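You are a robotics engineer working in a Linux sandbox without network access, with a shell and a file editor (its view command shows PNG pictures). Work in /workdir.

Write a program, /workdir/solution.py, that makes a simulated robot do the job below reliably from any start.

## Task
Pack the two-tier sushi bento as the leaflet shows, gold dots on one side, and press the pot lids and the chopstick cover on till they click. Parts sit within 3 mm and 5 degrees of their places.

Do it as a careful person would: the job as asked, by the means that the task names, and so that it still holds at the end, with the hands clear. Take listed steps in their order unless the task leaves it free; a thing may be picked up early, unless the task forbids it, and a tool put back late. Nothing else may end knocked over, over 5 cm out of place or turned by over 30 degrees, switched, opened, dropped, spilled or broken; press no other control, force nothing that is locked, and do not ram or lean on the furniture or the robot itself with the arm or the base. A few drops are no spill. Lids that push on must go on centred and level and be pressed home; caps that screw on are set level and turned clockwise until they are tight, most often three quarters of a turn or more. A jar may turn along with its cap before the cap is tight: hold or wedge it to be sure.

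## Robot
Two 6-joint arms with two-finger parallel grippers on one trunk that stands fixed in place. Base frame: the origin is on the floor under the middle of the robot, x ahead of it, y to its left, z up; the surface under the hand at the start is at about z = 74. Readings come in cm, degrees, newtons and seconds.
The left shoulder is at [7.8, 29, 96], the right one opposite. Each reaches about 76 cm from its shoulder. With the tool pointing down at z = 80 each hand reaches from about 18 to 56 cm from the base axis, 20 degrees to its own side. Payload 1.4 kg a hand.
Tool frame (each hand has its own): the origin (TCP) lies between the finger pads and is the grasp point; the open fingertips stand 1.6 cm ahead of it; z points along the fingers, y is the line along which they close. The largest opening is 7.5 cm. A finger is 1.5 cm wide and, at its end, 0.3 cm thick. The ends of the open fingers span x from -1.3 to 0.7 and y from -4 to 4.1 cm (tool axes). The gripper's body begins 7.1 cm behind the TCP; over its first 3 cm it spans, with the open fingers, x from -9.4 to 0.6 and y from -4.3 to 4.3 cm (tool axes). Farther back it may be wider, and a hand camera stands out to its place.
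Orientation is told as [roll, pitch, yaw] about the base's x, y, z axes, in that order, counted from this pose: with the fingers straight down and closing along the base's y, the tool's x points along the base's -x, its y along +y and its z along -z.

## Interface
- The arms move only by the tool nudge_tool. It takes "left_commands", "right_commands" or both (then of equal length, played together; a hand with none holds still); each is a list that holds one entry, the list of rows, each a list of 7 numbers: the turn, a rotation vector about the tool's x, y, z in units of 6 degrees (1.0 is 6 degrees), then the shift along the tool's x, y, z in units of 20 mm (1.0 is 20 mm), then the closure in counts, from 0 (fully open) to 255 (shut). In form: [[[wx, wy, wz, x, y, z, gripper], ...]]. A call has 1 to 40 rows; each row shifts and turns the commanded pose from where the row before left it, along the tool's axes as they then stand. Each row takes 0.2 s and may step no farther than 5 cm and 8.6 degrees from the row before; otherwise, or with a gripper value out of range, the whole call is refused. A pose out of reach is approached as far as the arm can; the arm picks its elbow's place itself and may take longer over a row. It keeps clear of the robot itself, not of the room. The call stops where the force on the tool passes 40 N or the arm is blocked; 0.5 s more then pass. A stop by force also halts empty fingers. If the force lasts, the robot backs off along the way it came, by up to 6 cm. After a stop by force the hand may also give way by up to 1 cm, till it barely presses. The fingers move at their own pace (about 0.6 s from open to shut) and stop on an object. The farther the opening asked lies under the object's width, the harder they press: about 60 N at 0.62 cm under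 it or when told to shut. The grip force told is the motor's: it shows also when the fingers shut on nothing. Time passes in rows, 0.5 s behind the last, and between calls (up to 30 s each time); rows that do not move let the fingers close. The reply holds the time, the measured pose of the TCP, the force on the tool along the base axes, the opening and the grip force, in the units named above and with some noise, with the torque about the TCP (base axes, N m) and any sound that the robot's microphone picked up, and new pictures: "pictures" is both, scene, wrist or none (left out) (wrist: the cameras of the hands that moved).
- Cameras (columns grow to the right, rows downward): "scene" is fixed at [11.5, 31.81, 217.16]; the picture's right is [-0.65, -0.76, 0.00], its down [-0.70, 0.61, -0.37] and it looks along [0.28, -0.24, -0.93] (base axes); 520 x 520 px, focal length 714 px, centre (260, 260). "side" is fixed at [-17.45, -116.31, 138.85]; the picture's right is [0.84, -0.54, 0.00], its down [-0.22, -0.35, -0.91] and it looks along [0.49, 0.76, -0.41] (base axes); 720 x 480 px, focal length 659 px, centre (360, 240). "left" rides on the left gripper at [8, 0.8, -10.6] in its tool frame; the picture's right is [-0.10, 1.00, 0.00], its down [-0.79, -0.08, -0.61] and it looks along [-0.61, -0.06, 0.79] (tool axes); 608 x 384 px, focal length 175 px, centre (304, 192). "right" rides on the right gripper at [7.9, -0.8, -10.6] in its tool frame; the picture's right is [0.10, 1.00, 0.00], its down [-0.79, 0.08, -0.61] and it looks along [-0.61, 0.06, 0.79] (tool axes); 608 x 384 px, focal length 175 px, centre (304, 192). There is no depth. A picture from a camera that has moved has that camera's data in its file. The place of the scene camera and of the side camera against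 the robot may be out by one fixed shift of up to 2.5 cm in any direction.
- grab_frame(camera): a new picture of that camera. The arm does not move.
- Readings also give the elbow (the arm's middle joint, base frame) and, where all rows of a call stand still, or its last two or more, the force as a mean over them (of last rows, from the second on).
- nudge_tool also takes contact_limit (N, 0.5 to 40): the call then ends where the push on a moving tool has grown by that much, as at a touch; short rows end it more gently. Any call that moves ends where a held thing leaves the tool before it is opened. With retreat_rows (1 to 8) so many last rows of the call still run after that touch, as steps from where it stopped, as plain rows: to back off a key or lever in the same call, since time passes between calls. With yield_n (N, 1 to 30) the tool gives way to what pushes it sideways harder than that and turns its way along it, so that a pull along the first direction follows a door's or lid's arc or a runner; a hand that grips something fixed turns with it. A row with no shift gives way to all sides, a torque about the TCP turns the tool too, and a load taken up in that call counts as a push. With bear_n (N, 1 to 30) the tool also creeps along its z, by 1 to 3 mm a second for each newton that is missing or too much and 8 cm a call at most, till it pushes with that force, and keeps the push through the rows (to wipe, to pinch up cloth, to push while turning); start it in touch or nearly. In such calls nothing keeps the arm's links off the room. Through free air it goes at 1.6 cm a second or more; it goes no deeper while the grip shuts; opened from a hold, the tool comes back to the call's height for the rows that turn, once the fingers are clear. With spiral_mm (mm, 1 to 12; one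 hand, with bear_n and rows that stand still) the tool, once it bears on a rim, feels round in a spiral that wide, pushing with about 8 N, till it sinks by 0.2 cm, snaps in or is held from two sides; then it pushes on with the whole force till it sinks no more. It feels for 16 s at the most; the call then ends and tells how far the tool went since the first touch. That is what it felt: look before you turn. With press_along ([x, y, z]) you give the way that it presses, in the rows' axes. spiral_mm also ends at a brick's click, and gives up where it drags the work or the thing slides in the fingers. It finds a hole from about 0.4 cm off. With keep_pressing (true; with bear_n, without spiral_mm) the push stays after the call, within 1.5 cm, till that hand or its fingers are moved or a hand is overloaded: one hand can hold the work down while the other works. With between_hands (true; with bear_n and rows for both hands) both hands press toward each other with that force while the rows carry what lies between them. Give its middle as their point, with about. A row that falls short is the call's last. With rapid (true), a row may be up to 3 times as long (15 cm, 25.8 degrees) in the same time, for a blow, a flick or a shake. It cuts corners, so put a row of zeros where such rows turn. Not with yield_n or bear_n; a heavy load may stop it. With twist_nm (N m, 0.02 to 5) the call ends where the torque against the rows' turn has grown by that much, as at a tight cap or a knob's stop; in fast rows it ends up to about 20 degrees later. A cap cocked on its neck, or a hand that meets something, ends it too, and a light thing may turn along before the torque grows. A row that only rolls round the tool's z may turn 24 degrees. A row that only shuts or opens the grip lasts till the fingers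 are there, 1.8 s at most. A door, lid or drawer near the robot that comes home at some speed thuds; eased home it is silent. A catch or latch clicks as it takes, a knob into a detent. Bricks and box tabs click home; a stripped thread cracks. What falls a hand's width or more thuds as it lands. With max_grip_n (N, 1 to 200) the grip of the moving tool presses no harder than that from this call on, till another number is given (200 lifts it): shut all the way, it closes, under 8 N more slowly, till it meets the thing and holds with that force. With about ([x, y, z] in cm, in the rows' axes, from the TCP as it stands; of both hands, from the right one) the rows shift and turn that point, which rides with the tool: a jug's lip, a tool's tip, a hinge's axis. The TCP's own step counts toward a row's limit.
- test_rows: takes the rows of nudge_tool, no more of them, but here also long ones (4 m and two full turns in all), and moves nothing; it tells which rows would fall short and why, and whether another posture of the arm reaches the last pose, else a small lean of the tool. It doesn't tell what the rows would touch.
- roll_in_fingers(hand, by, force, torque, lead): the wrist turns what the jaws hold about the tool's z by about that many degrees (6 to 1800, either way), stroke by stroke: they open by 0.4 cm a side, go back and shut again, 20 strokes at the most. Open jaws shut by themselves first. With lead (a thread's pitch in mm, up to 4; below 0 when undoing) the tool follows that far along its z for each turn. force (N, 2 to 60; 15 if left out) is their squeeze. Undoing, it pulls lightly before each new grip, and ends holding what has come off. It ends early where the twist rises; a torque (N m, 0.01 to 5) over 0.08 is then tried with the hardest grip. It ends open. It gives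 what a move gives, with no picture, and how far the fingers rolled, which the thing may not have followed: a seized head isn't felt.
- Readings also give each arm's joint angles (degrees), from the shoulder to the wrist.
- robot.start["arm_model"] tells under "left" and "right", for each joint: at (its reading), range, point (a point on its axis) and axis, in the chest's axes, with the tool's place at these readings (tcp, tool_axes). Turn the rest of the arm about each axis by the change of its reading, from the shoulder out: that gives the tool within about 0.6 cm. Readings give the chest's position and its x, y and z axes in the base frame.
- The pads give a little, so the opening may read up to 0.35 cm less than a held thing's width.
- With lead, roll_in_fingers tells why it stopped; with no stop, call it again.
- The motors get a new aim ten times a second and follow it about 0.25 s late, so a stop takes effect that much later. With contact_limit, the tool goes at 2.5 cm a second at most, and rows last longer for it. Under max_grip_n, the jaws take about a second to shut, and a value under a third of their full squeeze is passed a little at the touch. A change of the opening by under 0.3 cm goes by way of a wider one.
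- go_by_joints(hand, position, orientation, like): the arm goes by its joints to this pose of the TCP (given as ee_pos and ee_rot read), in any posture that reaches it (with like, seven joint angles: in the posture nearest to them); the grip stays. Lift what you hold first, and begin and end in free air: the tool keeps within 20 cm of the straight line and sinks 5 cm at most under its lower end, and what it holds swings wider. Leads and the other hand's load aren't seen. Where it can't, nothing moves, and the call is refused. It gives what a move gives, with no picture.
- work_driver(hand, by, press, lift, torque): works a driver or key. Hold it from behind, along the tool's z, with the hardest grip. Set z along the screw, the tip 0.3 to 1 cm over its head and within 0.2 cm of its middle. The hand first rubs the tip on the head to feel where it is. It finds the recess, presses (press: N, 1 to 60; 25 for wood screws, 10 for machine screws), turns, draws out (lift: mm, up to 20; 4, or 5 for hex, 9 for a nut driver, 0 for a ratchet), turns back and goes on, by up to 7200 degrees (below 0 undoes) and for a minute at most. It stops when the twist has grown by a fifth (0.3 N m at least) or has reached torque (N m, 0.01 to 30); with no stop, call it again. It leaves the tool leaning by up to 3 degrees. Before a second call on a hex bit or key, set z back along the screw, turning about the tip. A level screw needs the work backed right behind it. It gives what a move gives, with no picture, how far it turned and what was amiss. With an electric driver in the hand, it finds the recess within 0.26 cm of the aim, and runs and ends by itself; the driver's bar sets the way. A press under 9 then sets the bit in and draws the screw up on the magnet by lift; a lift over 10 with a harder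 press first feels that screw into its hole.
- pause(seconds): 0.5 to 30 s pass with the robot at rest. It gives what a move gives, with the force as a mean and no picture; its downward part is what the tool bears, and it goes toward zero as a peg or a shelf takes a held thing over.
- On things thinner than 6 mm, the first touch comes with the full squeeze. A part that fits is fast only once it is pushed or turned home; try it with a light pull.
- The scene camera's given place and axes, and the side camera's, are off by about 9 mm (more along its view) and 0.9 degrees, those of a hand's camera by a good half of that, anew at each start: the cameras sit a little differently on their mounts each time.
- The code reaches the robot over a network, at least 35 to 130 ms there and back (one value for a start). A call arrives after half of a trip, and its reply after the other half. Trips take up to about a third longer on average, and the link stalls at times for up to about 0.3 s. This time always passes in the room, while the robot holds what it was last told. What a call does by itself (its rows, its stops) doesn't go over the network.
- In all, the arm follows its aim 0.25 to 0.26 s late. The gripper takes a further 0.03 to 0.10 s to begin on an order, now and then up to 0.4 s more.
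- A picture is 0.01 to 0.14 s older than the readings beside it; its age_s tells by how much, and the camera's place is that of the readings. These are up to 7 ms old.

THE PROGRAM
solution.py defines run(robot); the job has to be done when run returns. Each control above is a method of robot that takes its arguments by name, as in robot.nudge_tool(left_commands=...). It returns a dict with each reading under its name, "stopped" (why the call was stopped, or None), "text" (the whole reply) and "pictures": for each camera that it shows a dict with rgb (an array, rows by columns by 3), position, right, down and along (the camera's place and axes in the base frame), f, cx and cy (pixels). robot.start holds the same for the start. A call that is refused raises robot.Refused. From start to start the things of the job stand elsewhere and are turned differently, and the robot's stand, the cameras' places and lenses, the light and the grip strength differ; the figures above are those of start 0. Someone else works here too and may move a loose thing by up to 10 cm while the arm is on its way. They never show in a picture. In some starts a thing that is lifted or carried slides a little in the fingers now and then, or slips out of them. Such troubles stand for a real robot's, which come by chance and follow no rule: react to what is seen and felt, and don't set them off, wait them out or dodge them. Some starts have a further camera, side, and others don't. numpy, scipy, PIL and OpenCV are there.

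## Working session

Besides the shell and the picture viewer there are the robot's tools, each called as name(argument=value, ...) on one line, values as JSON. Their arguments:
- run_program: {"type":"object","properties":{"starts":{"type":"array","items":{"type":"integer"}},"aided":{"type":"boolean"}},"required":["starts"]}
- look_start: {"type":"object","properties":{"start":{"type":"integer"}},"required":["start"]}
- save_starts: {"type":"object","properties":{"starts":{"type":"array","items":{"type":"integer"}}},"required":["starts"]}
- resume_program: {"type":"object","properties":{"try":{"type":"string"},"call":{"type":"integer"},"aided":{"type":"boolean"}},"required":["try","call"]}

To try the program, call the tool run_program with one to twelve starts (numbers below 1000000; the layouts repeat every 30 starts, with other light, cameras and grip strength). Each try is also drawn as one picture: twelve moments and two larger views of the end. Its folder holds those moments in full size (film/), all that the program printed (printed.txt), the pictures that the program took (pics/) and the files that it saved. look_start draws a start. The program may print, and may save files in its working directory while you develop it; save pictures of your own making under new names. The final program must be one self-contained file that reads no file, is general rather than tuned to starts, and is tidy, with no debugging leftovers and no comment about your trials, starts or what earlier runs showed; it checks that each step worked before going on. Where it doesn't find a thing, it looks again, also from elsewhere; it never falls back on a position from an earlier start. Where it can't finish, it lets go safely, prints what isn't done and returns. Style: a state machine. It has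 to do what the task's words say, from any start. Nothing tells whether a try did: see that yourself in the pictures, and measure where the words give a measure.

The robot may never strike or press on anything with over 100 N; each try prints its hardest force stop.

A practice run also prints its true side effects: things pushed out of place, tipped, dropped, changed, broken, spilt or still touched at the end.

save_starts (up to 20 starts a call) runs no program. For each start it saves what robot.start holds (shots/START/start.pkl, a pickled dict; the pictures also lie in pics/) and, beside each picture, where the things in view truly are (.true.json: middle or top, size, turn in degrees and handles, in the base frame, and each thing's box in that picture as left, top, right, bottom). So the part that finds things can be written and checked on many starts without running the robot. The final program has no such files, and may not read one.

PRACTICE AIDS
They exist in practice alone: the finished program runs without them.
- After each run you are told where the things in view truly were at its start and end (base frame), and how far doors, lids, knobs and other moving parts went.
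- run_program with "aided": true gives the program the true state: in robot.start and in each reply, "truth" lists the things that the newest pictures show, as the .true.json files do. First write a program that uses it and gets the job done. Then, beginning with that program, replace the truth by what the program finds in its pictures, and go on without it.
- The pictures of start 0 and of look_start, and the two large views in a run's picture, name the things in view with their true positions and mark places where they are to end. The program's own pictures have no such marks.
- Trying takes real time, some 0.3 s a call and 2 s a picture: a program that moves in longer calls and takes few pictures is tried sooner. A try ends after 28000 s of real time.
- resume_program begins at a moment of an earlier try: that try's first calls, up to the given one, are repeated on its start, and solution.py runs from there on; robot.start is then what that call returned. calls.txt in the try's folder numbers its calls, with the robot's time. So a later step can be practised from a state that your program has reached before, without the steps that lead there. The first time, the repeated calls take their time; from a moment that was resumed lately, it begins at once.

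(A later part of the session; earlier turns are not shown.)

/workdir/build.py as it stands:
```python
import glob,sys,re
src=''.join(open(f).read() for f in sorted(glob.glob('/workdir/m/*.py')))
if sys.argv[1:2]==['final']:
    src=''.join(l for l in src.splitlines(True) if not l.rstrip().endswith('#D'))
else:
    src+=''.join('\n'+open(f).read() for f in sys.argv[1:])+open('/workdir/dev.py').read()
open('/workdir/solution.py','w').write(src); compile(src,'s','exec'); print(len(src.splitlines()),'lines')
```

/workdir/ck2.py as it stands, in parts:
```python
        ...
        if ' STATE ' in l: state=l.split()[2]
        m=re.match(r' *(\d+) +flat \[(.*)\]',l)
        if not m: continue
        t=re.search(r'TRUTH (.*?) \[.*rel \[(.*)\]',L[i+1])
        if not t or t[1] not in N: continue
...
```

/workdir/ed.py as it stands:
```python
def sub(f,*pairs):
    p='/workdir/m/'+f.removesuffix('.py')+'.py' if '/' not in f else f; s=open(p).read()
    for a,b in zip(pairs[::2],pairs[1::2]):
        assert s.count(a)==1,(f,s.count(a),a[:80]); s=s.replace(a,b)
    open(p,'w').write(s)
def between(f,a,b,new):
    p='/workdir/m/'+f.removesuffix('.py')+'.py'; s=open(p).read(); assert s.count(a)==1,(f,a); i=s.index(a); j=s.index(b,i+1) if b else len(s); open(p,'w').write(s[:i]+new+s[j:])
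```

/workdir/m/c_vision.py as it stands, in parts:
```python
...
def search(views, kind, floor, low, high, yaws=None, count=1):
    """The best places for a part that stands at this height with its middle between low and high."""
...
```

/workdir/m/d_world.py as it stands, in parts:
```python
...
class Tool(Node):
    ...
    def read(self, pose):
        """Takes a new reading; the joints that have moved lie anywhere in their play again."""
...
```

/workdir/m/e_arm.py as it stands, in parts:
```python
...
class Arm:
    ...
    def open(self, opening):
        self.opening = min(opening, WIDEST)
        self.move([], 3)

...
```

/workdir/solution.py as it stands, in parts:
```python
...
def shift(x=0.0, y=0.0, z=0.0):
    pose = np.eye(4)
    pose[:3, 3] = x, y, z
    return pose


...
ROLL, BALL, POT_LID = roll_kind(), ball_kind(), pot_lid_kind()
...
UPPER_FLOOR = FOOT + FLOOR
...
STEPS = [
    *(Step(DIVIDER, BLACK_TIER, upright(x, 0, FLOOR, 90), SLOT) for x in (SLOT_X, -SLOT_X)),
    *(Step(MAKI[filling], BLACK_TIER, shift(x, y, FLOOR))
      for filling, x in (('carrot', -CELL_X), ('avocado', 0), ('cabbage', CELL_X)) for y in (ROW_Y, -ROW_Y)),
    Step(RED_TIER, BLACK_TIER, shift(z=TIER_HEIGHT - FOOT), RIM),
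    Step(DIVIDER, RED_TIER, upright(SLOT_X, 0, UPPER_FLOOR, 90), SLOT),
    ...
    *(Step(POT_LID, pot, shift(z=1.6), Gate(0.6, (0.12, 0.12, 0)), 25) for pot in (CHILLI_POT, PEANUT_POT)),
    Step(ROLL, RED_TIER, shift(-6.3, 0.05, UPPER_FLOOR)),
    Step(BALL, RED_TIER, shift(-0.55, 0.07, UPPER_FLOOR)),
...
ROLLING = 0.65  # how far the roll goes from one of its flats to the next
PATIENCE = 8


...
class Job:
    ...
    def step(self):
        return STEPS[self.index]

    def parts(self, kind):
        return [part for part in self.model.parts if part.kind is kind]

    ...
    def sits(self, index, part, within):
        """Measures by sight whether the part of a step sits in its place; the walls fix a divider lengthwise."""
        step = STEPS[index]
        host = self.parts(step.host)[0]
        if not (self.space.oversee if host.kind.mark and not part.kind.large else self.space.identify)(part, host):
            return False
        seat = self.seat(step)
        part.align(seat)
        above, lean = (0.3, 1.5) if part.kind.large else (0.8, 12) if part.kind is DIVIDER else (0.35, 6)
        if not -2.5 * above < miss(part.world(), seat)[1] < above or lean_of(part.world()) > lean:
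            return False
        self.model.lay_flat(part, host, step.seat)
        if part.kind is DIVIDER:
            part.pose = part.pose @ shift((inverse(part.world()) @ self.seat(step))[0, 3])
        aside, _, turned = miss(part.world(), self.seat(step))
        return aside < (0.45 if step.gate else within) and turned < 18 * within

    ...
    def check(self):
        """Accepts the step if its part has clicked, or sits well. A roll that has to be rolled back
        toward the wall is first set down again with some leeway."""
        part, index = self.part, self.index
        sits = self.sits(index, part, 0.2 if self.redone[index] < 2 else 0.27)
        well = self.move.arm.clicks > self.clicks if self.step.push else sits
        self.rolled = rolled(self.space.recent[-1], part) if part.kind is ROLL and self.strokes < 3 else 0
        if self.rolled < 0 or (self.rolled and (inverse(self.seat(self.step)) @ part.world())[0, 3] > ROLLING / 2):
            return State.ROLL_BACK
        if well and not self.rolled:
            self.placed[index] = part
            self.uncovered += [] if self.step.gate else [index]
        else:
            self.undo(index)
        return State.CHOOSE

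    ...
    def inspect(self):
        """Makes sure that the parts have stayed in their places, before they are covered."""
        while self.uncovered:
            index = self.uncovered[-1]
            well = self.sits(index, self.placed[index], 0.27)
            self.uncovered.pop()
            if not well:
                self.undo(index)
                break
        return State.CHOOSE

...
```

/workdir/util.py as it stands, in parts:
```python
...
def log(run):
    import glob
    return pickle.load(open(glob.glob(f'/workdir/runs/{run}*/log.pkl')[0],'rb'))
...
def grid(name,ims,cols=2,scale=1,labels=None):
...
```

run_program(starts=[125,126,127,128,129,130,131,132,133,134,135,136])

```text
start 125: the program ran to its end; ended at 2323 s after 1454 calls; force stops 0; side effects: none; picture: runs/039_start125/film.png
truly, at the start (base frame, cm): black bento tier middle [42.8, -25.1, 76.1], turned -91.0 degrees; red bento tier middle [51.9, -48.6, 76.4], turned -97.0 degrees; bento divider middle [26.6, 12.3, 75.9], turned -108.0 degrees; bento divider middle [29.6, 11.3, 75.9], turned -108.0 degrees; bento divider middle [32.7, 10.3, 75.9], turned -108.0 degrees; carrot maki middle [24.4, -12.2, 75.3], turned 117.0 degrees; carrot maki middle [42.7, 8.2, 75.9], turned 100.0 degrees; avocado maki middle [58.4, -10.3, 75.3], turned -57.0 degrees; avocado maki middle [54.4, 6.7, 75.9], turned -175.0 degrees; cabbage maki middle [63.6, 4.7, 75.3], turned 71.0 degrees; cabbage maki middle [48.9, 22.7, 75.3], turned 172.0 degrees; rice paper roll middle [50.1, -7.8, 76.1], turned -95.0 degrees; rice ball middle [34.5, -1.5, 75.8], turned -139.0 degrees; peanut sauce pot middle [67.4, -56.7, 75.1], turned 61.0 degrees; chilli sauce pot middle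 [53.1, -68.1, 75.1], turned 42.0 degrees; bento lid middle [31.7, -52.6, 75.2], turned -103.0 degrees
truly, at the end (base frame, cm): black bento tier middle [42.9, -25.1, 76.1], turned -91.0 degrees; red bento tier middle [43.0, -25.2, 80.0], turned -91.0 degrees; bento divider middle [43.0, -28.4, 80.1], turned 179.0 degrees; bento divider middle [42.9, -21.9, 75.9], turned 179.0 degrees; bento divider middle [42.8, -28.4, 75.9], turned 179.0 degrees; carrot maki middle [45.7, -18.7, 75.7], turned 131.0 degrees; carrot maki middle [40.1, -18.6, 75.7], turned -24.0 degrees; avocado maki middle [45.5, -25.2, 75.7], turned 4.0 degrees; avocado maki middle [40.1, -25.0, 75.7], turned -135.0 degrees; cabbage maki middle [45.5, -31.5, 75.7], turned -79.0 degrees; cabbage maki middle [40.0, -31.4, 75.7], turned 9.0 degrees; rice paper roll middle [43.0, -18.8, 80.1], turned -91.0 degrees; rice ball middle [42.9, -24.6, 79.9], turned -91.0 degrees; peanut sauce pot middle [40.0, -31.7, 79.7], turned 164.0 degrees; chilli sauce pot middle [45.8, -31.6, 79.7], turned 1.0 degrees; bento lid middle [43.0, -25.1, 83.0], turned -91.0 degrees
Trouble at step 15: the fingers met something on their way to the rice paper roll

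start 126: the program ran to its end; ended at 2992 s after 1848 calls; force stops 0; side effects: none; picture: runs/039_start126/film.png
truly, at the start (base frame, cm): black bento tier middle [42.5, -15.1, 76.1], turned -84.0 degrees; red bento tier middle [55.8, -51.9, 76.4], turned 107.0 degrees; bento divider middle [28.6, 18.6, 75.9], turned -85.0 degrees; bento divider middle [31.7, 18.9, 75.9], turned -85.0 degrees; bento divider middle [34.9, 19.1, 75.9], turned -85.0 degrees; carrot maki middle [21.7, 2.8, 75.3], turned -60.0 degrees; carrot maki middle [34.7, 1.4, 75.8], turned 101.0 degrees; avocado maki middle [61.9, 24.9, 75.3], turned -35.0 degrees; avocado maki middle [28.9, 34.1, 75.3], turned -46.0 degrees; cabbage maki middle [48.8, 24.6, 75.9], turned -90.0 degrees; cabbage maki middle [71.4, 15.3, 75.3], turned 105.0 degrees; rice paper roll middle [57.6, 0.3, 75.9], turned -137.0 degrees; rice ball middle [49.1, 33.6, 75.3], turned -150.0 degrees; peanut sauce pot middle [22.5, -35.9, 75.1], turned 14.0 degrees; chilli sauce pot middle [26.4, -55.7, 75.1], turned 62.0 degrees; bento lid middle [33.7, -41.5, 75.2], turned -89.0 degrees
truly, at the end (base frame, cm): black bento tier middle [42.6, -15.1, 76.1], turned -85.0 degrees; red bento tier middle [42.6, -15.0, 80.0], turned -85.0 degrees; bento divider middle [42.9, -18.2, 80.1], turned -175.0 degrees; bento divider middle [42.4, -11.9, 75.9], turned -175.0 degrees; bento divider middle [43.0, -18.3, 75.9], turned -175.0 degrees; carrot maki middle [39.4, -8.8, 75.7], turned -47.0 degrees; carrot maki middle [44.8, -8.3, 75.7], turned 149.0 degrees; avocado maki middle [40.0, -15.3, 75.7], turned -176.0 degrees; cabbage maki middle [40.5, -21.8, 75.7], turned -86.0 degrees; cabbage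 maki middle [46.0, -21.2, 75.7], turned 111.0 degrees; rice paper roll middle [41.9, -8.7, 80.1], turned -83.0 degrees; rice ball middle [42.6, -14.5, 79.9], turned -85.0 degrees; peanut sauce pot middle [40.5, -21.7, 79.7], turned 169.0 degrees; chilli sauce pot middle [46.1, -21.2, 79.7], turned -161.0 degrees; bento lid middle [42.6, -15.0, 83.0], turned 95.0 degrees; short chopstick middle [41.5, -15.1, 83.7], turned -85.0 degrees
Trouble at step 4: the left arm stopped: left hand out of reach, approached as far as the arm can

start 127: the program ran to its end; ended at 4261 s after 2720 calls; force stops 0; side effects: none; picture: runs/039_start127/film.png
truly, at the start (base frame, cm): black bento tier middle [46.2, -16.7, 76.1], turned -91.0 degrees; red bento tier middle [61.6, -41.5, 76.4], turned -89.0 degrees; bento divider middle [34.9, 23.3, 75.9], turned -100.0 degrees; bento divider middle [38.1, 22.7, 75.9], turned -100.0 degrees; bento divider middle [41.2, 22.1, 75.9], turned -100.0 degrees; carrot maki middle [37.9, -0.9, 75.8], turned 60.0 degrees; carrot maki middle [62.8, 18.6, 75.9], turned -128.0 degrees; avocado maki middle [28.6, 28.2, 75.3], turned -89.0 degrees; avocado maki middle [47.9, 28.7, 75.6], turned 63.0 degrees; cabbage maki middle [58.3, 3.6, 75.9], turned -97.0 degrees; cabbage maki middle [32.3, 7.0, 75.6], turned 66.0 degrees; rice paper roll middle [71.9, 19.8, 75.5], turned -172.0 degrees; rice ball middle [47.0, 6.5, 75.9], turned 15.0 degrees; peanut sauce pot middle [42.0, -57.7, 75.1], turned 164.0 degrees; chilli sauce pot middle [32.5, -37.9, 75.1], turned -124.0 degrees; bento lid middle [44.5, -40.8, 75.2], turned -85.0 degrees
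truly, at the end (base frame, cm): black bento tier middle [50.3, -10.8, 76.1], turned -92.0 degrees; red bento tier middle [50.3, -10.7, 80.0], turned -92.0 degrees; bento divider middle [50.3, -13.9, 80.1], turned 178.0 degrees; bento divider middle [50.3, -7.6, 75.9], turned 179.0 degrees; bento divider middle [50.3, -13.9, 75.9], turned 179.0 degrees; carrot maki middle [53.3, -4.6, 75.7], turned 106.0 degrees; carrot maki middle [47.6, -4.4, 75.7], turned -115.0 degrees; avocado maki middle [47.5, -10.7, 75.7], turned -47.0 degrees; avocado maki middle [53.2, -11.0, 75.7], turned 79.0 degrees; cabbage maki middle [52.8, -17.3, 75.7], turned -48.0 degrees; cabbage maki middle [47.3, -17.2, 75.7], turned 62.0 degrees; rice paper roll middle [50.3, -4.5, 80.1], turned 88.0 degrees; rice ball middle [50.3, -10.3, 79.9], turned -91.0 degrees; peanut sauce pot middle [47.4, -17.1, 79.7], turned -63.0 degrees; chilli sauce pot middle [53.0, -17.3, 79.7], turned -17.0 degrees; bento lid middle [50.3, -10.6, 83.0], turned 88.0 degrees
Trouble at step 1: the black tier has been moved
Trouble at step 2: the divider is not where it was
Trouble at step 4: the right arm stopped: stopped in row 7 (right hand): the held thing left the tool; the commanded pose is now the measured one
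Trouble at step 18: the chopstick does not go in
Trouble at step 18: the chopstick does not go in
Trouble at step 18: the chopstick does not go in
Trouble at step 20: the chopstick cover does not come nearer
Trouble at step 20: the chopstick cover does not come nearer
Trouble at step 20: the chopstick cover does not come nearer

start 128: the program ran to its end; ended at 2195 s after 1325 calls; force stops 0; side effects: none; picture: runs/039_start128/film.png
truly, at the start (base frame, cm): black bento tier middle [42.3, -10.8, 76.1], turned -88.0 degrees; red bento tier middle [55.5, -37.6, 76.4], turned -92.0 degrees; bento divider middle [30.0, 31.2, 75.9], turned -97.0 degrees; bento divider middle [33.2, 30.8, 75.9], turned -97.0 degrees; bento divider middle [36.4, 30.4, 75.9], turned -97.0 degrees; carrot maki middle [31.0, 4.1, 75.6], turned 170.0 degrees; carrot maki middle [37.8, 6.1, 75.3], turned 64.0 degrees; avocado maki middle [45.6, 30.1, 75.9], turned -76.0 degrees; avocado maki middle [62.0, 32.7, 75.3], turned 49.0 degrees; cabbage maki middle [32.7, 12.8, 75.8], turned 170.0 degrees; cabbage maki middle [50.5, 3.6, 75.7], turned 73.0 degrees; rice paper roll middle [59.0, 6.6, 75.6], turned 20.0 degrees; rice ball middle [68.0, 18.9, 75.3], turned -15.0 degrees; peanut sauce pot middle [28.9, -54.8, 75.1], turned -45.0 degrees; chilli sauce pot middle [55.4, -56.9, 75.1], turned -132.0 degrees; bento lid middle [34.4, -34.8, 75.2], turned -83.0 degrees
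truly, at the end (base frame, cm): black bento tier middle [42.3, -10.8, 76.1], turned -88.0 degrees; red bento tier middle [42.3, -10.9, 80.0], turned -88.0 degrees; bento divider middle [42.5, -14.1, 80.1], turned -178.0 degrees; bento divider middle [42.1, -7.6, 75.9], turned -178.0 degrees; bento divider middle [42.4, -14.1, 75.9], turned -178.0 degrees; carrot maki middle [39.3, -4.3, 75.7], turned 160.0 degrees; carrot maki middle [44.9, -4.1, 75.7], turned 20.0 degrees; avocado maki middle [39.6, -10.9, 75.7], turned -53.0 degrees; cabbage maki middle [39.9, -17.4, 75.7], turned -177.0 degrees; cabbage maki middle [45.4, -17.3, 75.7], turned 144.0 degrees; rice paper roll middle [42.0, -4.6, 80.1], turned 92.0 degrees; rice ball middle [42.3, -10.3, 79.9], turned -89.0 degrees; peanut sauce pot middle [39.9, -17.5, 79.7], turned 76.0 degrees; chilli sauce pot middle [45.3, -17.4, 79.7], turned -26.0 degrees; bento lid middle [42.3, -10.9, 83.0], turned 92.0 degrees; short chopstick middle [41.2, -10.9, 83.7], turned -88.0 degrees

start 129: the program ran to its end; ended at 3191 s after 1835 calls; force stops 0; side effects: none; picture: runs/039_start129/film.png
truly, at the start (base frame, cm): black bento tier middle [46.7, -28.2, 76.1], turned -93.0 degrees; red bento tier middle [56.0, -54.4, 76.4], turned -85.0 degrees; bento divider middle [32.0, 9.6, 75.9], turned -81.0 degrees; bento divider middle [35.2, 10.1, 75.9], turned -81.0 degrees; bento divider middle [38.3, 10.6, 75.9], turned -81.0 degrees; carrot maki middle [44.8, -11.2, 75.3], turned 138.0 degrees; carrot maki middle [44.9, 15.1, 75.3], turned 137.0 degrees; avocado maki middle [28.1, -15.2, 75.3], turned 3.0 degrees; avocado maki middle [44.0, -3.0, 75.3], turned 77.0 degrees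; cabbage maki middle [45.8, 6.7, 75.3], turned 6.0 degrees; cabbage maki middle [66.4, -1.5, 75.7], turned 5.0 degrees; rice paper roll middle [73.8, -1.5, 75.5], turned 32.0 degrees; rice ball middle [31.6, -5.9, 75.7], turned -63.0 degrees; peanut sauce pot middle [42.8, -86.2, 75.1], turned 110.0 degrees; chilli sauce pot middle [42.7, -74.9, 75.1], turned -142.0 degrees; bento lid middle [36.9, -54.3, 75.2], turned -83.0 degrees
truly, at the end (base frame, cm): black bento tier middle [46.8, -28.2, 76.1], turned -93.0 degrees; red bento tier middle [46.9, -28.1, 80.0], turned -93.0 degrees; bento divider middle [46.8, -31.2, 80.1], turned 177.0 degrees; bento divider middle [46.9, -25.0, 75.9], turned 177.0 degrees; bento divider middle [46.6, -31.3, 75.9], turned 177.0 degrees; carrot maki middle [49.8, -21.9, 75.7], turned -165.0 degrees; carrot maki middle [44.3, -21.7, 75.7], turned 166.0 degrees; avocado maki middle [49.6, -28.3, 75.7], turned 41.0 degrees; avocado maki middle [44.1, -28.1, 75.7], turned 119.0 degrees; cabbage maki middle [43.7, -34.4, 75.7], turned -143.0 degrees; cabbage maki middle [49.2, -34.9, 75.7], turned 58.0 degrees; rice paper roll middle [47.2, -21.9, 80.1], turned -93.0 degrees; rice ball middle [47.0, -27.5, 79.9], turned -92.0 degrees; peanut sauce pot middle [43.8, -34.4, 79.7], turned -133.0 degrees; chilli sauce pot middle [49.4, -34.7, 79.7], turned -21.0 degrees; bento lid middle [46.9, -28.1, 83.0], turned 87.0 degrees
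Trouble at step 15: the fingers missed the rice paper roll

start 130: the program ran to its end; ended at 2289 s after 1472 calls; force stops 0; side effects: none; picture: runs/039_start130/film.png
truly, at the start (base frame, cm): black bento tier middle [42.5, -25.0, 76.1], turned -90.0 degrees; red bento tier middle [53.8, -49.0, 76.4], turned -79.0 degrees; bento divider middle [24.5, 15.1, 75.9], turned -97.0 degrees; bento divider middle [27.6, 14.7, 75.9], turned -97.0 degrees; bento divider middle [30.8, 14.3, 75.9], turned -97.0 degrees; carrot maki middle [62.0, 13.3, 75.3], turned 131.0 degrees; carrot maki middle [61.7, 0.8, 75.3], turned -146.0 degrees; avocado maki middle [52.2, -2.3, 75.9], turned -148.0 degrees; avocado maki middle [40.5, 22.4, 75.3], turned -71.0 degrees; cabbage maki middle [36.1, -11.5, 75.3], turned -87.0 degrees; cabbage maki middle [40.0, 0.2, 75.6], turned 16.0 degrees; rice paper roll middle [44.6, 9.1, 76.1], turned 111.0 degrees; rice ball middle [26.6, -2.4, 75.7], turned -84.0 degrees; peanut sauce pot middle [30.5, -63.5, 75.1], turned -22.0 degrees; chilli sauce pot middle [39.0, -75.1, 75.1], turned -25.0 degrees; bento lid middle [33.7, -46.4, 75.2], turned 0.0 degrees
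truly, at the end (base frame, cm): black bento tier middle [42.6, -25.0, 76.1], turned -90.0 degrees; red bento tier middle [42.6, -24.9, 80.0], turned -90.0 degrees; bento divider middle [42.7, -28.2, 80.1], turned -180.0 degrees; bento divider middle [42.5, -21.8, 75.9], turned 180.0 degrees; bento divider middle [42.6, -28.3, 75.9], turned -180.0 degrees; carrot maki middle [39.7, -18.6, 75.7], turned 163.0 degrees; carrot maki middle [45.3, -18.7, 75.7], turned -80.0 degrees; avocado maki middle [45.3, -25.1, 75.7], turned -91.0 degrees; avocado maki middle [39.9, -25.1, 75.7], turned -84.0 degrees; cabbage maki middle [45.3, -31.3, 75.7], turned 118.0 degrees; cabbage maki middle [39.8, -31.5, 75.7], turned 36.0 degrees; rice paper roll middle [42.6, -18.5, 80.1], turned 90.0 degrees; rice ball middle [42.6, -24.4, 79.9], turned -91.0 degrees; peanut sauce pot middle [39.9, -31.4, 79.7], turned 115.0 degrees; chilli sauce pot middle [45.6, -31.4, 79.7], turned -40.0 degrees; bento lid middle [42.7, -25.0, 83.0], turned 90.0 degrees

start 131: the program ran to its end; ended at 1948 s after 1078 calls; force stops 0; side effects: none; picture: runs/039_start131/film.png
truly, at the start (base frame, cm): black bento tier middle [44.2, -12.5, 76.1], turned -89.0 degrees; red bento tier middle [52.7, -37.3, 76.4], turned -99.0 degrees; bento divider middle [25.4, 28.7, 75.9], turned -105.0 degrees; bento divider middle [28.5, 27.8, 75.9], turned -105.0 degrees; bento divider middle [31.6, 27.0, 75.9], turned -105.0 degrees; carrot maki middle [52.1, 13.8, 75.9], turned -4.0 degrees; carrot maki middle [56.0, 3.6, 75.8], turned 77.0 degrees; avocado maki middle [37.2, 11.2, 75.6], turned 96.0 degrees; avocado maki middle [35.4, 3.9, 75.6], turned 126.0 degrees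; cabbage maki middle [48.4, 5.2, 75.9], turned 150.0 degrees; cabbage maki middle [36.4, 37.0, 75.3], turned -20.0 degrees; rice paper roll middle [61.5, 22.0, 75.5], turned 171.0 degrees; rice ball middle [27.9, 9.2, 75.7], turned 53.0 degrees; peanut sauce pot middle [41.6, -57.1, 75.1], turned 27.0 degrees; chilli sauce pot middle [35.3, -48.9, 75.1], turned 123.0 degrees; bento lid middle [31.8, -36.0, 75.2], turned -4.0 degrees
truly, at the end (base frame, cm): black bento tier middle [44.3, -12.6, 76.1], turned -89.0 degrees; red bento tier middle [44.3, -12.7, 80.0], turned -89.0 degrees; bento divider middle [41.9, -29.8, 75.2], turned -150.0 degrees; bento divider middle [44.1, -9.4, 75.9], turned -179.0 degrees; bento divider middle [44.4, -15.8, 75.9], turned -178.0 degrees; carrot maki middle [41.5, -6.1, 75.7], turned -58.0 degrees; carrot maki middle [46.9, -6.2, 75.7], turned 112.0 degrees; avocado maki middle [41.5, -12.7, 75.7], turned 161.0 degrees; avocado maki middle [46.9, -12.7, 75.7], turned -165.0 degrees; cabbage maki middle [47.1, -18.9, 75.7], turned 176.0 degrees; cabbage maki middle [41.6, -19.3, 75.7], turned -34.0 degrees; rice paper roll middle [61.5, 22.0, 75.5], turned 171.0 degrees; rice ball middle [27.9, 9.2, 75.7], turned 53.0 degrees; peanut sauce pot middle [41.6, -57.1, 75.1], turned 27.0 degrees; chilli sauce pot middle [35.3, -48.9, 75.1], turned 123.0 degrees; bento lid middle [31.8, -36.0, 75.2], turned -4.0 degrees
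Trouble at step 10: the divider does not go in
Trouble at step 10: the right arm stopped: stopped in row 25 (right hand): the held thing left the tool; the commanded pose is now the measured one
Trouble at step 10: the divider is not where it was
Trouble at step 10: the divider is not where it was
Trouble at step 10: the divider is not where it was
Trouble at step 10: the divider is not where it was
Trouble at step 10: the divider is not where it was
Trouble at step 10: the fingers missed the divider
Trouble at step 10: the divider is not where it was
Not done: divider, chilli pot, peanut pot, pot lid, pot lid, rice paper roll, rice ball, lid, chopstick, chopstick, chopstick cover

start 132: the program ran to its end; ended at 2564 s after 1559 calls; force stops 0; side effects: none; picture: runs/039_start132/film.png
truly, at the start (base frame, cm): black bento tier middle [39.2, -16.6, 76.1], turned -90.0 degrees; red bento tier middle [44.8, -43.8, 76.4], turned -89.0 degrees; bento divider middle [22.9, 24.2, 75.9], turned -102.0 degrees; bento divider middle [26.0, 23.6, 75.9], turned -102.0 degrees; bento divider middle [29.2, 22.9, 75.9], turned -102.0 degrees; carrot maki middle [44.8, 22.0, 75.9], turned 42.0 degrees; carrot maki middle [35.9, 31.6, 75.3], turned -141.0 degrees; avocado maki middle [53.0, 0.5, 75.7], turned -2.0 degrees; avocado maki middle [64.9, 13.6, 75.3], turned -143.0 degrees; cabbage maki middle [48.1, 9.6, 75.9], turned 13.0 degrees; cabbage maki middle [34.3, 12.9, 75.8], turned 174.0 degrees; rice paper roll middle [44.2, 0.6, 76.1], turned -82.0 degrees; rice ball middle [19.6, 5.2, 75.3], turned -54.0 degrees; peanut sauce pot middle [21.6, -61.8, 75.1], turned -30.0 degrees; chilli sauce pot middle [42.3, -62.2, 75.1], turned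 74.0 degrees; bento lid middle [26.4, -40.8, 75.2], turned -98.0 degrees
truly, at the end (base frame, cm): black bento tier middle [39.3, -16.5, 76.1], turned -90.0 degrees; red bento tier middle [39.4, -16.4, 80.0], turned -90.0 degrees; bento divider middle [39.5, -19.7, 80.1], turned 180.0 degrees; bento divider middle [39.3, -13.3, 75.9], turned 180.0 degrees; bento divider middle [39.4, -19.7, 75.9], turned 180.0 degrees; carrot maki middle [42.2, -10.0, 75.7], turned -21.0 degrees; carrot maki middle [36.6, -10.0, 75.7], turned 131.0 degrees; avocado maki middle [42.1, -16.6, 75.7], turned -44.0 degrees; avocado maki middle [36.6, -16.5, 75.7], turned 170.0 degrees; cabbage maki middle [42.1, -23.0, 75.7], turned 41.0 degrees; cabbage maki middle [36.5, -23.0, 75.7], turned 159.0 degrees; rice paper roll middle [39.3, -10.2, 80.1], turned -90.0 degrees; rice ball middle [39.4, -15.8, 79.9], turned -90.0 degrees; peanut sauce pot middle [36.7, -22.9, 79.7], turned 119.0 degrees; chilli sauce pot middle [42.2, -23.1, 79.7], turned -152.0 degrees; bento lid middle [39.5, -16.5, 83.0], turned 90.0 degrees
Trouble at step 15: the rice paper roll is not where it was
Trouble at step 19: the chopstick has not come along

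start 133: the program ran to its end; ended at 3019 s after 1871 calls; force stops 0; side effects: none; picture: runs/039_start133/film.png
truly, at the start (base frame, cm): black bento tier middle [47.4, -27.0, 76.1], turned -94.0 degrees; red bento tier middle [58.5, -51.3, 76.4], turned -79.0 degrees; bento divider middle [32.8, 11.0, 75.9], turned -90.0 degrees; bento divider middle [36.0, 11.0, 75.9], turned -90.0 degrees; bento divider middle [39.2, 11.0, 75.9], turned -90.0 degrees; carrot maki middle [45.2, 14.8, 75.6], turned 76.0 degrees; carrot maki middle [60.2, -8.4, 75.9], turned -30.0 degrees; avocado maki middle [59.5, -1.4, 75.9], turned 81.0 degrees; avocado maki middle [53.6, -8.5, 75.9], turned 44.0 degrees; cabbage maki middle [76.0, 5.4, 75.3], turned 22.0 degrees; cabbage maki middle [29.1, -5.0, 75.3], turned -171.0 degrees; rice paper roll middle [28.2, 3.9, 75.5], turned 180.0 degrees; rice ball middle [40.9, -8.4, 75.7], turned -69.0 degrees; peanut sauce pot middle [31.1, -65.9, 75.1], turned -44.0 degrees; chilli sauce pot middle [68.2, -68.5, 75.1], turned 161.0 degrees; bento lid middle [41.6, -49.6, 75.2], turned -90.0 degrees
truly, at the end (base frame, cm): black bento tier middle [47.4, -27.1, 76.1], turned -94.0 degrees; red bento tier middle [47.4, -27.2, 80.0], turned -94.0 degrees; bento divider middle [47.2, -30.4, 80.1], turned 176.0 degrees; bento divider middle [47.6, -23.9, 75.9], turned 176.0 degrees; bento divider middle [47.3, -30.3, 75.9], turned 177.0 degrees; carrot maki middle [45.0, -20.3, 75.7], turned -51.0 degrees; carrot maki middle [50.6, -20.8, 75.7], turned -124.0 degrees; avocado maki middle [44.6, -26.9, 75.7], turned 133.0 degrees; avocado maki middle [50.1, -27.2, 75.7], turned -53.0 degrees; cabbage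 maki middle [44.3, -33.3, 75.7], turned 61.0 degrees; cabbage maki middle [49.8, -33.7, 75.7], turned 49.0 degrees; rice paper roll middle [47.8, -21.0, 80.1], turned 86.0 degrees; rice ball middle [47.6, -26.6, 79.9], turned -94.0 degrees; peanut sauce pot middle [44.1, -33.5, 79.7], turned 101.0 degrees; chilli sauce pot middle [49.9, -33.9, 79.7], turned 85.0 degrees; bento lid middle [47.4, -27.2, 83.0], turned 86.0 degrees

start 134: the program ran to its end; ended at 2849 s after 1780 calls; force stops 0; side effects: none; picture: runs/039_start134/film.png
truly, at the start (base frame, cm): black bento tier middle [44.0, -25.4, 76.1], turned -86.0 degrees; red bento tier middle [54.4, -49.3, 76.4], turned -110.0 degrees; bento divider middle [31.2, 14.0, 75.9], turned -90.0 degrees; bento divider middle [34.4, 14.0, 75.9], turned -90.0 degrees; bento divider middle [37.6, 14.0, 75.9], turned -90.0 degrees; carrot maki middle [68.3, -0.1, 75.3], turned -74.0 degrees; carrot maki middle [59.9, -0.7, 75.3], turned -90.0 degrees; avocado maki middle [60.6, -8.4, 75.3], turned -135.0 degrees; avocado maki middle [41.0, 26.8, 75.3], turned -27.0 degrees; cabbage maki middle [35.8, -10.5, 75.6], turned 160.0 degrees; cabbage maki middle [32.5, 3.5, 75.3], turned -119.0 degrees; rice paper roll middle [48.9, -8.9, 76.1], turned -90.0 degrees; rice ball middle [24.5, -2.3, 75.3], turned 64.0 degrees; peanut sauce pot middle [27.6, -76.5, 75.1], turned 88.0 degrees; chilli sauce pot middle [33.1, -70.5, 75.1], turned 78.0 degrees; bento lid middle [33.5, -51.3, 75.2], turned -87.0 degrees
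truly, at the end (base frame, cm): black bento tier middle [44.1, -25.4, 76.1], turned -86.0 degrees; red bento tier middle [44.2, -25.3, 80.0], turned -86.0 degrees; bento divider middle [44.5, -28.5, 80.1], turned -176.0 degrees; bento divider middle [43.8, -22.2, 75.9], turned -176.0 degrees; bento divider middle [44.3, -28.6, 75.9], turned -176.0 degrees; carrot maki middle [40.8, -19.2, 75.7], turned -6.0 degrees; carrot maki middle [46.5, -18.8, 75.7], turned -25.0 degrees; avocado maki middle [46.9, -25.1, 75.7], turned 122.0 degrees; avocado maki middle [41.3, -25.6, 75.7], turned -4.0 degrees; cabbage maki middle [47.5, -31.6, 75.7], turned -106.0 degrees; cabbage maki middle [41.8, -31.9, 75.7], turned 124.0 degrees; rice paper roll middle [43.7, -19.1, 80.1], turned -87.0 degrees; rice ball middle [44.1, -24.7, 79.9], turned -86.0 degrees; peanut sauce pot middle [41.8, -32.0, 79.7], turned -133.0 degrees; chilli sauce pot middle [47.4, -31.5, 79.7], turned 52.0 degrees; bento lid middle [44.3, -25.4, 83.0], turned 94.0 degrees

start 135: the program ran to its end; ended at 2755 s after 1605 calls; force stops 0; side effects: none; picture: runs/039_start135/film.png
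truly, at the start (base frame, cm): black bento tier middle [46.1, -21.1, 76.1], turned -86.0 degrees; red bento tier middle [57.0, -44.0, 76.4], turned -90.0 degrees; bento divider middle [30.5, 15.3, 75.9], turned -83.0 degrees; bento divider middle [33.7, 15.7, 75.9], turned -83.0 degrees; bento divider middle [36.9, 16.1, 75.9], turned -83.0 degrees; carrot maki middle [70.1, 2.4, 75.3], turned 15.0 degrees; carrot maki middle [59.4, 10.9, 75.7], turned -67.0 degrees; avocado maki middle [34.2, -7.8, 75.3], turned -13.0 degrees; avocado maki middle [48.9, 24.1, 75.9], turned 44.0 degrees; cabbage maki middle [76.1, 9.1, 75.3], turned -148.0 degrees; cabbage maki middle [43.9, 10.5, 75.9], turned -179.0 degrees; rice paper roll middle [45.7, -2.6, 75.9], turned 8.0 degrees; rice ball middle [33.9, 3.1, 75.8], turned 65.0 degrees; peanut sauce pot middle [50.0, -70.1, 75.1], turned -118.0 degrees; chilli sauce pot middle [28.9, -48.4, 75.1], turned -108.0 degrees; bento lid middle [41.0, -46.7, 75.2], turned -85.0 degrees
truly, at the end (base frame, cm): black bento tier middle [46.2, -21.1, 76.1], turned -86.0 degrees; red bento tier middle [46.1, -21.2, 80.0], turned -86.0 degrees; bento divider middle [46.4, -24.4, 80.1], turned -176.0 degrees; bento divider middle [45.9, -17.9, 75.9], turned -176.0 degrees; bento divider middle [46.5, -24.3, 75.9], turned -176.0 degrees; carrot maki middle [48.4, -14.6, 75.7], turned 18.0 degrees; carrot maki middle [42.9, -14.9, 75.7], turned -57.0 degrees; avocado maki middle [48.9, -20.9, 75.7], turned 48.0 degrees; avocado maki middle [43.3, -21.3, 75.7], turned 79.0 degrees; cabbage maki middle [43.9, -27.8, 75.7], turned -114.0 degrees; cabbage maki middle [49.6, -27.3, 75.7], turned 64.0 degrees; rice paper roll middle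 [45.8, -14.9, 80.1], turned -86.0 degrees; rice ball middle [46.0, -20.6, 79.9], turned -86.0 degrees; peanut sauce pot middle [43.8, -27.9, 79.7], turned 39.0 degrees; chilli sauce pot middle [49.4, -27.6, 79.7], turned 33.0 degrees; bento lid middle [46.2, -21.3, 83.0], turned 94.0 degrees

start 136: the program ran to its end; ended at 2673 s after 1556 calls; force stops 0; side effects: none; picture: runs/039_start136/film.png
truly, at the start (base frame, cm): black bento tier middle [50.8, -19.5, 76.1], turned -88.0 degrees; red bento tier middle [61.3, -42.9, 76.4], turned -95.0 degrees; bento divider middle [39.9, 20.3, 75.9], turned -91.0 degrees; bento divider middle [43.1, 20.3, 75.9], turned -91.0 degrees; bento divider middle [46.3, 20.2, 75.9], turned -91.0 degrees; carrot maki middle [50.7, 12.6, 75.7], turned 171.0 degrees; carrot maki middle [32.4, 5.8, 75.3], turned 42.0 degrees; avocado maki middle [35.3, -4.8, 75.3], turned -120.0 degrees; avocado maki middle [61.1, 11.6, 75.9], turned -98.0 degrees; cabbage maki middle [48.4, -5.2, 75.3], turned 7.0 degrees; cabbage maki middle [76.3, 19.7, 75.3], turned -64.0 degrees; rice paper roll middle [60.3, 4.9, 76.1], turned -91.0 degrees; rice ball middle [41.4, 5.8, 75.6], turned -1.0 degrees; peanut sauce pot middle [33.0, -52.1, 75.1], turned 93.0 degrees; chilli sauce pot middle [58.5, -66.1, 75.1], turned 38.0 degrees; bento lid middle [44.2, -44.4, 75.2], turned -96.0 degrees
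truly, at the end (base frame, cm): black bento tier middle [50.9, -19.4, 76.1], turned -88.0 degrees; red bento tier middle [50.9, -19.3, 80.0], turned -88.0 degrees; bento divider middle [51.1, -22.5, 80.1], turned -178.0 degrees; bento divider middle [50.8, -16.2, 75.9], turned -178.0 degrees; bento divider middle [51.0, -22.6, 75.9], turned -177.0 degrees; carrot maki middle [53.3, -12.8, 75.7], turned -165.0 degrees; carrot maki middle [47.8, -13.1, 75.7], turned 80.0 degrees; avocado maki middle [53.8, -19.4, 75.7], turned -58.0 degrees; avocado maki middle [48.2, -19.6, 75.7], turned -64.0 degrees; cabbage maki middle [53.9, -25.9, 75.7], turned 27.0 degrees; cabbage maki middle [48.2, -26.1, 75.7], turned -35.0 degrees; rice paper roll middle [50.4, -13.2, 80.1], turned -88.0 degrees; rice ball middle [50.9, -18.6, 79.9], turned -89.0 degrees; peanut sauce pot middle [48.5, -25.9, 79.7], turned -117.0 degrees; chilli sauce pot middle [54.0, -25.8, 79.7], turned -170.0 degrees; bento lid middle [50.9, -19.4, 83.0], turned -88.0 degrees
```

```bash
cd /workdir; cat > /tmp/chk.py <<'EOF'
import numpy as np
# black x y yaw | red x y yaw | lid x y yaw | dividers (x y z yaw) | makis carrot, avocado, cabbage (x y) | roll x y yaw | ball x y yaw | peanut | chilli
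D={
125:"42.9 -25.1 -91|43.0 -25.2 -91|43.0 -25.1 -91|43.0 -28.4 80.1 179 42.9 -21.9 75.9 179 42.8 -28.4 75.9 179|45.7 -18.7 40.1 -18.6|45.5 -25.2 40.1 -25.0|45.5 -31.5 40.0 -31.4|43.0 -18.8 -91|42.9 -24.6 -91|40.0 -31.7|45.8 -31.6",
126:"42.6 -15.1 -85|42.6 -15.0 -85|42.6 -15.0 95|42.9 -18.2 80.1 -175 42.4 -11.9 75.9 -175 43.0 -18.3 75.9 -175|39.4 -8.8 44.8 -8.3|40.0 -15.3|40.5 -21.8 46.0 -21.2|41.9 -8.7 -83|42.6 -14.5 -85|40.5 -21.7|46.1 -21.2",
127:"50.3 -10.8 -92|50.3 -10.7 -92|50.3 -10.6 88|50.3 -13.9 80.1 178 50.3 -7.6 75.9 179 50.3 -13.9 75.9 179|53.3 -4.6 47.6 -4.4|47.5 -10.7 53.2 -11.0|52.8 -17.3 47.3 -17.2|50.3 -4.5 88|50.3 -10.3 -91|47.4 -17.1|53.0 -17.3",
128:"42.3 -10.8 -88|42.3 -10.9 -88|42.3 -10.9 92|42.5 -14.1 80.1 -178 42.1 -7.6 75.9 -178 42.4 -14.1 75.9 -178|39.3 -4.3 44.9 -4.1|39.6 -10.9|39.9 -17.4 45.4 -17.3|42.0 -4.6 92|42.3 -10.3 -89|39.9 -17.5|45.3 -17.4",
129:"46.8 -28.2 -93|46.9 -28.1 -93|46.9 -28.1 87|46.8 -31.2 80.1 177 46.9 -25.0 75.9 177 46.6 -31.3 75.9 177|49.8 -21.9 44.3 -21.7|49.6 -28.3 44.1 -28.1|43.7 -34.4 49.2 -34.9|47.2 -21.9 -93|47.0 -27.5 -92|43.8 -34.4|49.4 -34.7",
130:"42.6 -25.0 -90|42.6 -24.9 -90|42.7 -25.0 90|42.7 -28.2 80.1 -180 42.5 -21.8 75.9 180 42.6 -28.3 75.9 -180|39.7 -18.6 45.3 -18.7|45.3 -25.1 39.9 -25.1|45.3 -31.3 39.8 -31.5|42.6 -18.5 90|42.6 -24.4 -91|39.9 -31.4|45.6 -31.4",
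132:"39.3 -16.5 -90|39.4 -16.4 -90|39.5 -16.5 90|39.5 -19.7 80.1 180 39.3 -13.3 75.9 180 39.4 -19.7 75.9 180|42.2 -10.0 36.6 -10.0|42.1 -16.6 36.6 -16.5|42.1 -23.0 36.5 -23.0|39.3 -10.2 -90|39.4 -15.8 -90|36.7 -22.9|42.2 -23.1",
133:"47.4 -27.1 -94|47.4 -27.2 -94|47.4 -27.2 86|47.2 -30.4 80.1 176 47.6 -23.9 75.9 176 47.3 -30.3 75.9 177|45.0 -20.3 50.6 -20.8|44.6 -26.9 50.1 -27.2|44.3 -33.3 49.8 -33.7|47.8 -21.0 86|47.6 -26.6 -94|44.1 -33.5|49.9 -33.9",
134:"44.1 -25.4 -86|44.2 -25.3 -86|44.3 -25.4 94|44.5 -28.5 80.1 -176 43.8 -22.2 75.9 -176 44.3 -28.6 75.9 -176|40.8 -19.2 46.5 -18.8|46.9 -25.1 41.3 -25.6|47.5 -31.6 41.8 -31.9|43.7 -19.1 -87|44.1 -24.7 -86|41.8 -32.0|47.4 -31.5",
135:"46.2 -21.1 -86|46.1 -21.2 -86|46.2 -21.3 94|46.4 -24.4 80.1 -176 45.9 -17.9 75.9 -176 46.5 -24.3 75.9 -176|48.4 -14.6 42.9 -14.9|48.9 -20.9 43.3 -21.3|43.9 -27.8 49.6 -27.3|45.8 -14.9 -86|46.0 -20.6 -86|43.8 -27.9|49.4 -27.6",
136:"50.9 -19.4 -88|50.9 -19.3 -88|50.9 -19.4 -88|51.1 -22.5 80.1 -178 50.8 -16.2 75.9 -178 51.0 -22.6 75.9 -177|53.3 -12.8 47.8 -13.1|53.8 -19.4 48.2 -19.6|53.9 -25.9 48.2 -26.1|50.4 -13.2 -88|50.9 -18.6 -89|48.5 -25.9|54.0 -25.8"}
def rel(h,p):
    a=np.radians(h[2]); v=np.array(p[:2])-h[:2]; return np.array([np.cos(a)*v[0]+np.sin(a)*v[1],-np.sin(a)*v[0]+np.cos(a)*v[1]])
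w=lambda a,p:abs((a+p/2)%p-p/2)
def check(D):
  for k,s in D.items():
    B,R,L,V,c,a,b,ro,ba,pe,ch=[np.array(x.split(),float) for x in s.split('|')]
    E={'red':np.hypot(*rel(B,R)),'lid':np.hypot(*rel(R,L)),'roll':np.hypot(*rel(R,ro)-(-6.3,0)),'ball':np.hypot(*rel(R,ba)-(-.6,0)),'pea':np.hypot(*rel(R,pe)-(6.5,-2.8)),'chi':np.hypot(*rel(R,ch)-(6.5,2.8))}
    A=[w(R[2]-B[2],360),w(L[2]-R[2],180),w(ro[2]-R[2],180),w(ba[2]-R[2],360)]
    for i,v in enumerate(V.reshape(-1,4)): h=R if v[2]>78 else B; E['div%d'%i]=np.hypot(*abs(rel(h,v))-(3.25,0)); A.append(w(v[3]-h[2]-90,180))
    for n,m,x in(('car',c,-6.5),('avo',a,0),('cab',b,6.5)):
        for i,p in enumerate(m.reshape(-1,2)): r=rel(B,p); E[n+str(i)]=np.hypot(r[0]-x,abs(r[1])-2.8)
    print(k,[(n,round(e*10,1)) for n,e in sorted(((n,float(e)) for n,e in E.items()),key=lambda t:-t[1])[:2]],'max angle',max(A))
if __name__=='__main__': check(D)
EOF
python /tmp/chk.py; ls runs/039_start127; grep -ciE "snap|click" runs/039_*/calls.txt | tr '\n' ' '; tail -3 runs/039_start127/calls.txt | cut -c1-200
```

```text
125 [('avo0', 2.1), ('chi', 1.9)] max angle 0.0
126 [('avo0', 1.9), ('car0', 1.7)] max angle 2.0
127 [('roll', 2.4), ('car1', 2.3)] max angle 1.0
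128 [('cab0', 1.7), ('pea', 1.7)] max angle 1.0
129 [('div0', 1.6), ('cab0', 1.5)] max angle 1.0
130 [('cab0', 2.2), ('car1', 2.2)] max angle 1.0
132 [('chi', 2.0), ('red', 1.4)] max angle 0.0
133 [('cab0', 1.7), ('chi', 1.6)] max angle 1.0
134 [('cab1', 1.8), ('cab0', 1.8)] max angle 1.0
135 [('car0', 2.3), ('cab1', 1.8)] max angle 0.0
136 [('roll', 3.4), ('pea', 1.7)] max angle 1.0
calls.txt
film
film.png
pics
printed.txt
solution.py
runs/039_start125/calls.txt:0 runs/039_start126/calls.txt:0 runs/039_start127/calls.txt:0 runs/039_start128/calls.txt:0 runs/039_start129/calls.txt:0 runs/039_start130/calls.txt:0 runs/039_start131/calls.txt:0 runs/039_start132/calls.txt:0 runs/039_start133/calls.txt:0 runs/039_start134/calls.txt:0 runs/039_start135/calls.txt:0 runs/039_start136/calls.txt:0 2718 4251.6 s nudge_tool
2719 4252.4 s nudge_tool
2720 4260.7 s nudge_tool
```

```bash
cd /workdir && python - <<'EOF'
import glob,re,numpy as np,collections,cv2
E=collections.defaultdict(list); I=collections.defaultdict(list)
num=lambda s:np.array(s.split(),float)
for f in glob.glob('runs/03[2358]_*/log.txt'):
    L=open(f).read().split('\n'); st=''
    for i,l in enumerate(L):
        if 'STATE' in l: st=l.split()[2]
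        if '  flat' in l:
            n=re.search(r'CHECK (.*) \[',L[i-1]).group(1).split()[-1]
            if n not in('roll','ball','maki'): continue
            v=num(re.search(r'\[(.*)\]',l).group(1))
            if st=='INSPECT': I[n].append(np.hypot(*v))
            m=re.search(r'rel \[(.*)\]',L[i+1])
            if m: E[n].append(num(m.group(1))[:2])
for n in E: e=np.array(E[n]); print(n,len(e),'model-true base xy mean',e.mean(0).round(3),'sd',e.std(0).round(3),'pct',np.percentile(np.hypot(*e.T),[50,90,99]).round(2),'| inspect',len(I[n]),[int((np.array(I[n])>t).sum()) for t in(.2,.23,.27)])
from util import grid
ims=[]
for d in sorted(glob.glob('runs/039_*')):
    im=cv2.imread(d+'/film.png'); 
    if not ims: print(im.shape)
    f=sorted(glob.glob(d+'/pics/*_[lr]*t.png'),key=lambda f:int(f.split('/')[-1].split('_')[0]))[-1]
    im=cv2.imread(f)[:300,100:500].copy(); cv2.putText(im,d[-3:],(4,24),0,.8,(0,255,255),2); ims.append(im[...,::-1])
grid('a',ims,4,1)
EOF
```

```text
maki 445 model-true base xy mean [ 0.029 -0.002] sd [0.054 0.053] pct [0.07 0.12 0.15] | inspect 259 [18, 4, 1]
roll 73 model-true base xy mean [0.071 0.025] sd [0.083 0.048] pct [0.08 0.14 0.41] | inspect 40 [0, 0, 0]
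ball 60 model-true base xy mean [ 0.06  -0.074] sd [0.057 0.048] pct [0.11 0.16 0.26] | inspect 40 [1, 0, 0]
(1000, 1280, 3)
```

View /workdir/v/a.png

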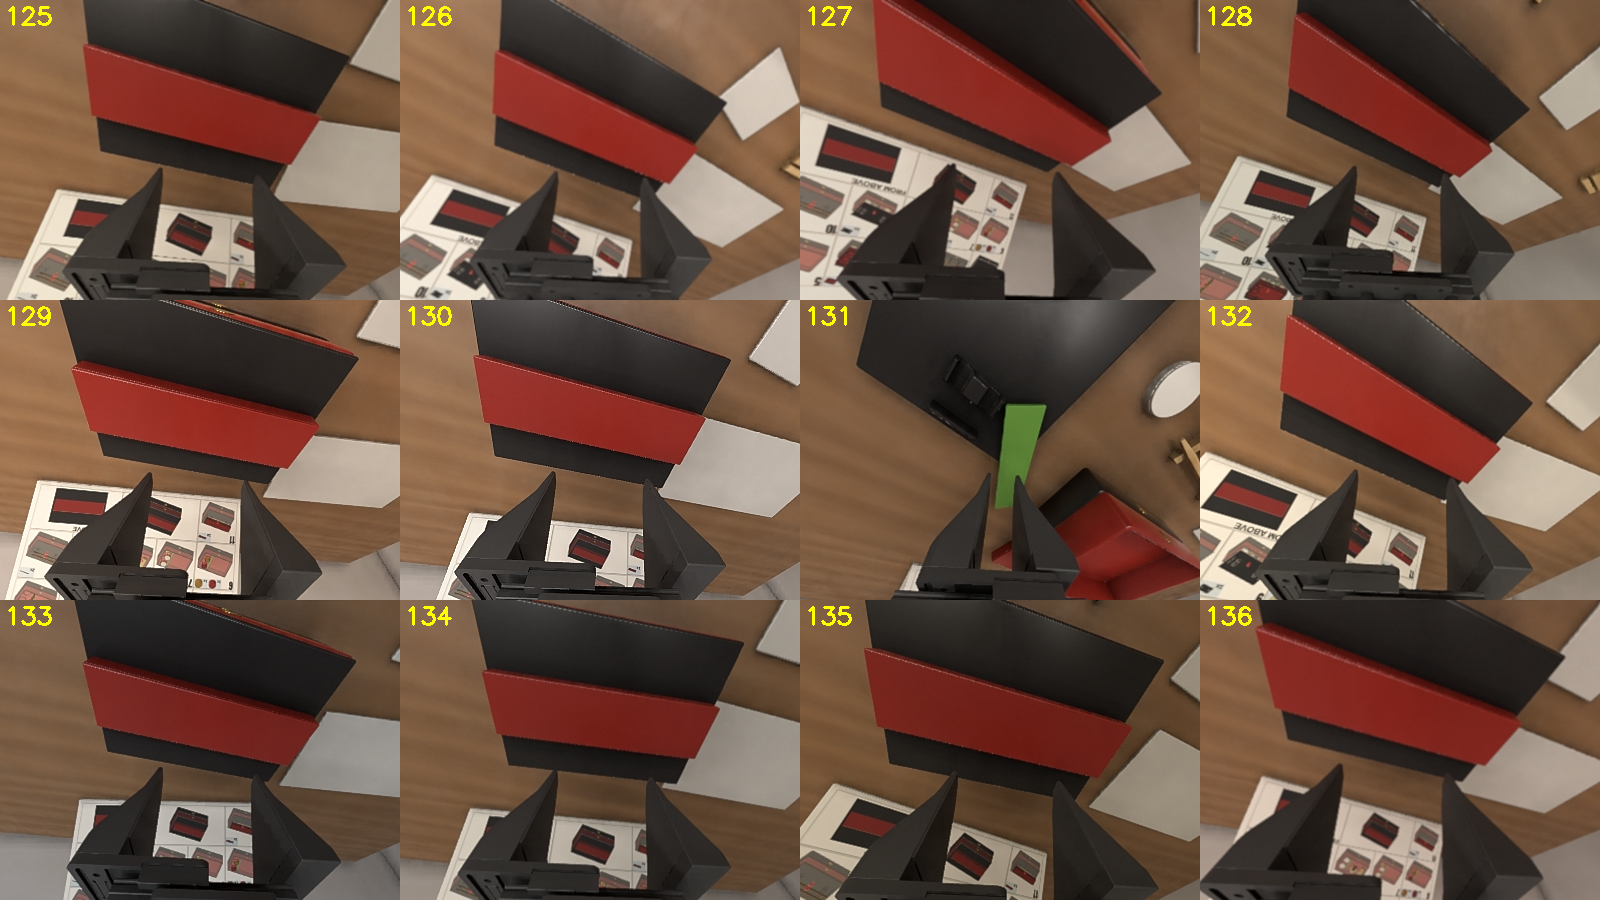

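```bash
cd /workdir && cat > /tmp/e1.py <<'EOF'
from ed import *
sub('h_task', """        sits = self.sits(index, part, 0.2 if self.redone[index] < 2 else 0.27)
""", """        sits = self.sits(index, part, 0.17 if part.kind is ROLL else 0.2)
""", "well = self.sits(index, self.placed[index], 0.27)", "well = self.sits(index, self.placed[index], 0.23)",
"""        step = STEPS[index]
        host = self.parts(step.host)[0]
""", """        step, within = STEPS[index], within if self.redone[index] < 2 else TOLERANCE
        host = self.parts(step.host)[0]
""", "PATIENCE = 8\n", "TOLERANCE = 0.27  # how far off its place a part may show once it has been set down twice over\nPATIENCE = 8\n",
"shift(-6.3, 0.05, UPPER_FLOOR)", "shift(-6.3, 0.07, UPPER_FLOOR)")
EOF
python /tmp/e1.py && python build.py final && diff bak/final_1510.py solution.py; python -c "import solution"; cp solution.py bak/final_1627.py
```

```text
2514 lines
1980c1980
<     Step(ROLL, RED_TIER, shift(-6.3, 0.05, UPPER_FLOOR)),
---
>     Step(ROLL, RED_TIER, shift(-6.3, 0.07, UPPER_FLOOR)),
1990a1991
> TOLERANCE = 0.27  # how far off its place a part may show once it has been set down twice over
2083c2084
<         step = STEPS[index]
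---
>         step, within = STEPS[index], within if self.redone[index] < 2 else TOLERANCE
2438c2439
<         sits = self.sits(index, part, 0.2 if self.redone[index] < 2 else 0.27)
---
>         sits = self.sits(index, part, 0.17 if part.kind is ROLL else 0.2)
2465c2466
<             well = self.sits(index, self.placed[index], 0.27)
---
>             well = self.sits(index, self.placed[index], 0.23)
```

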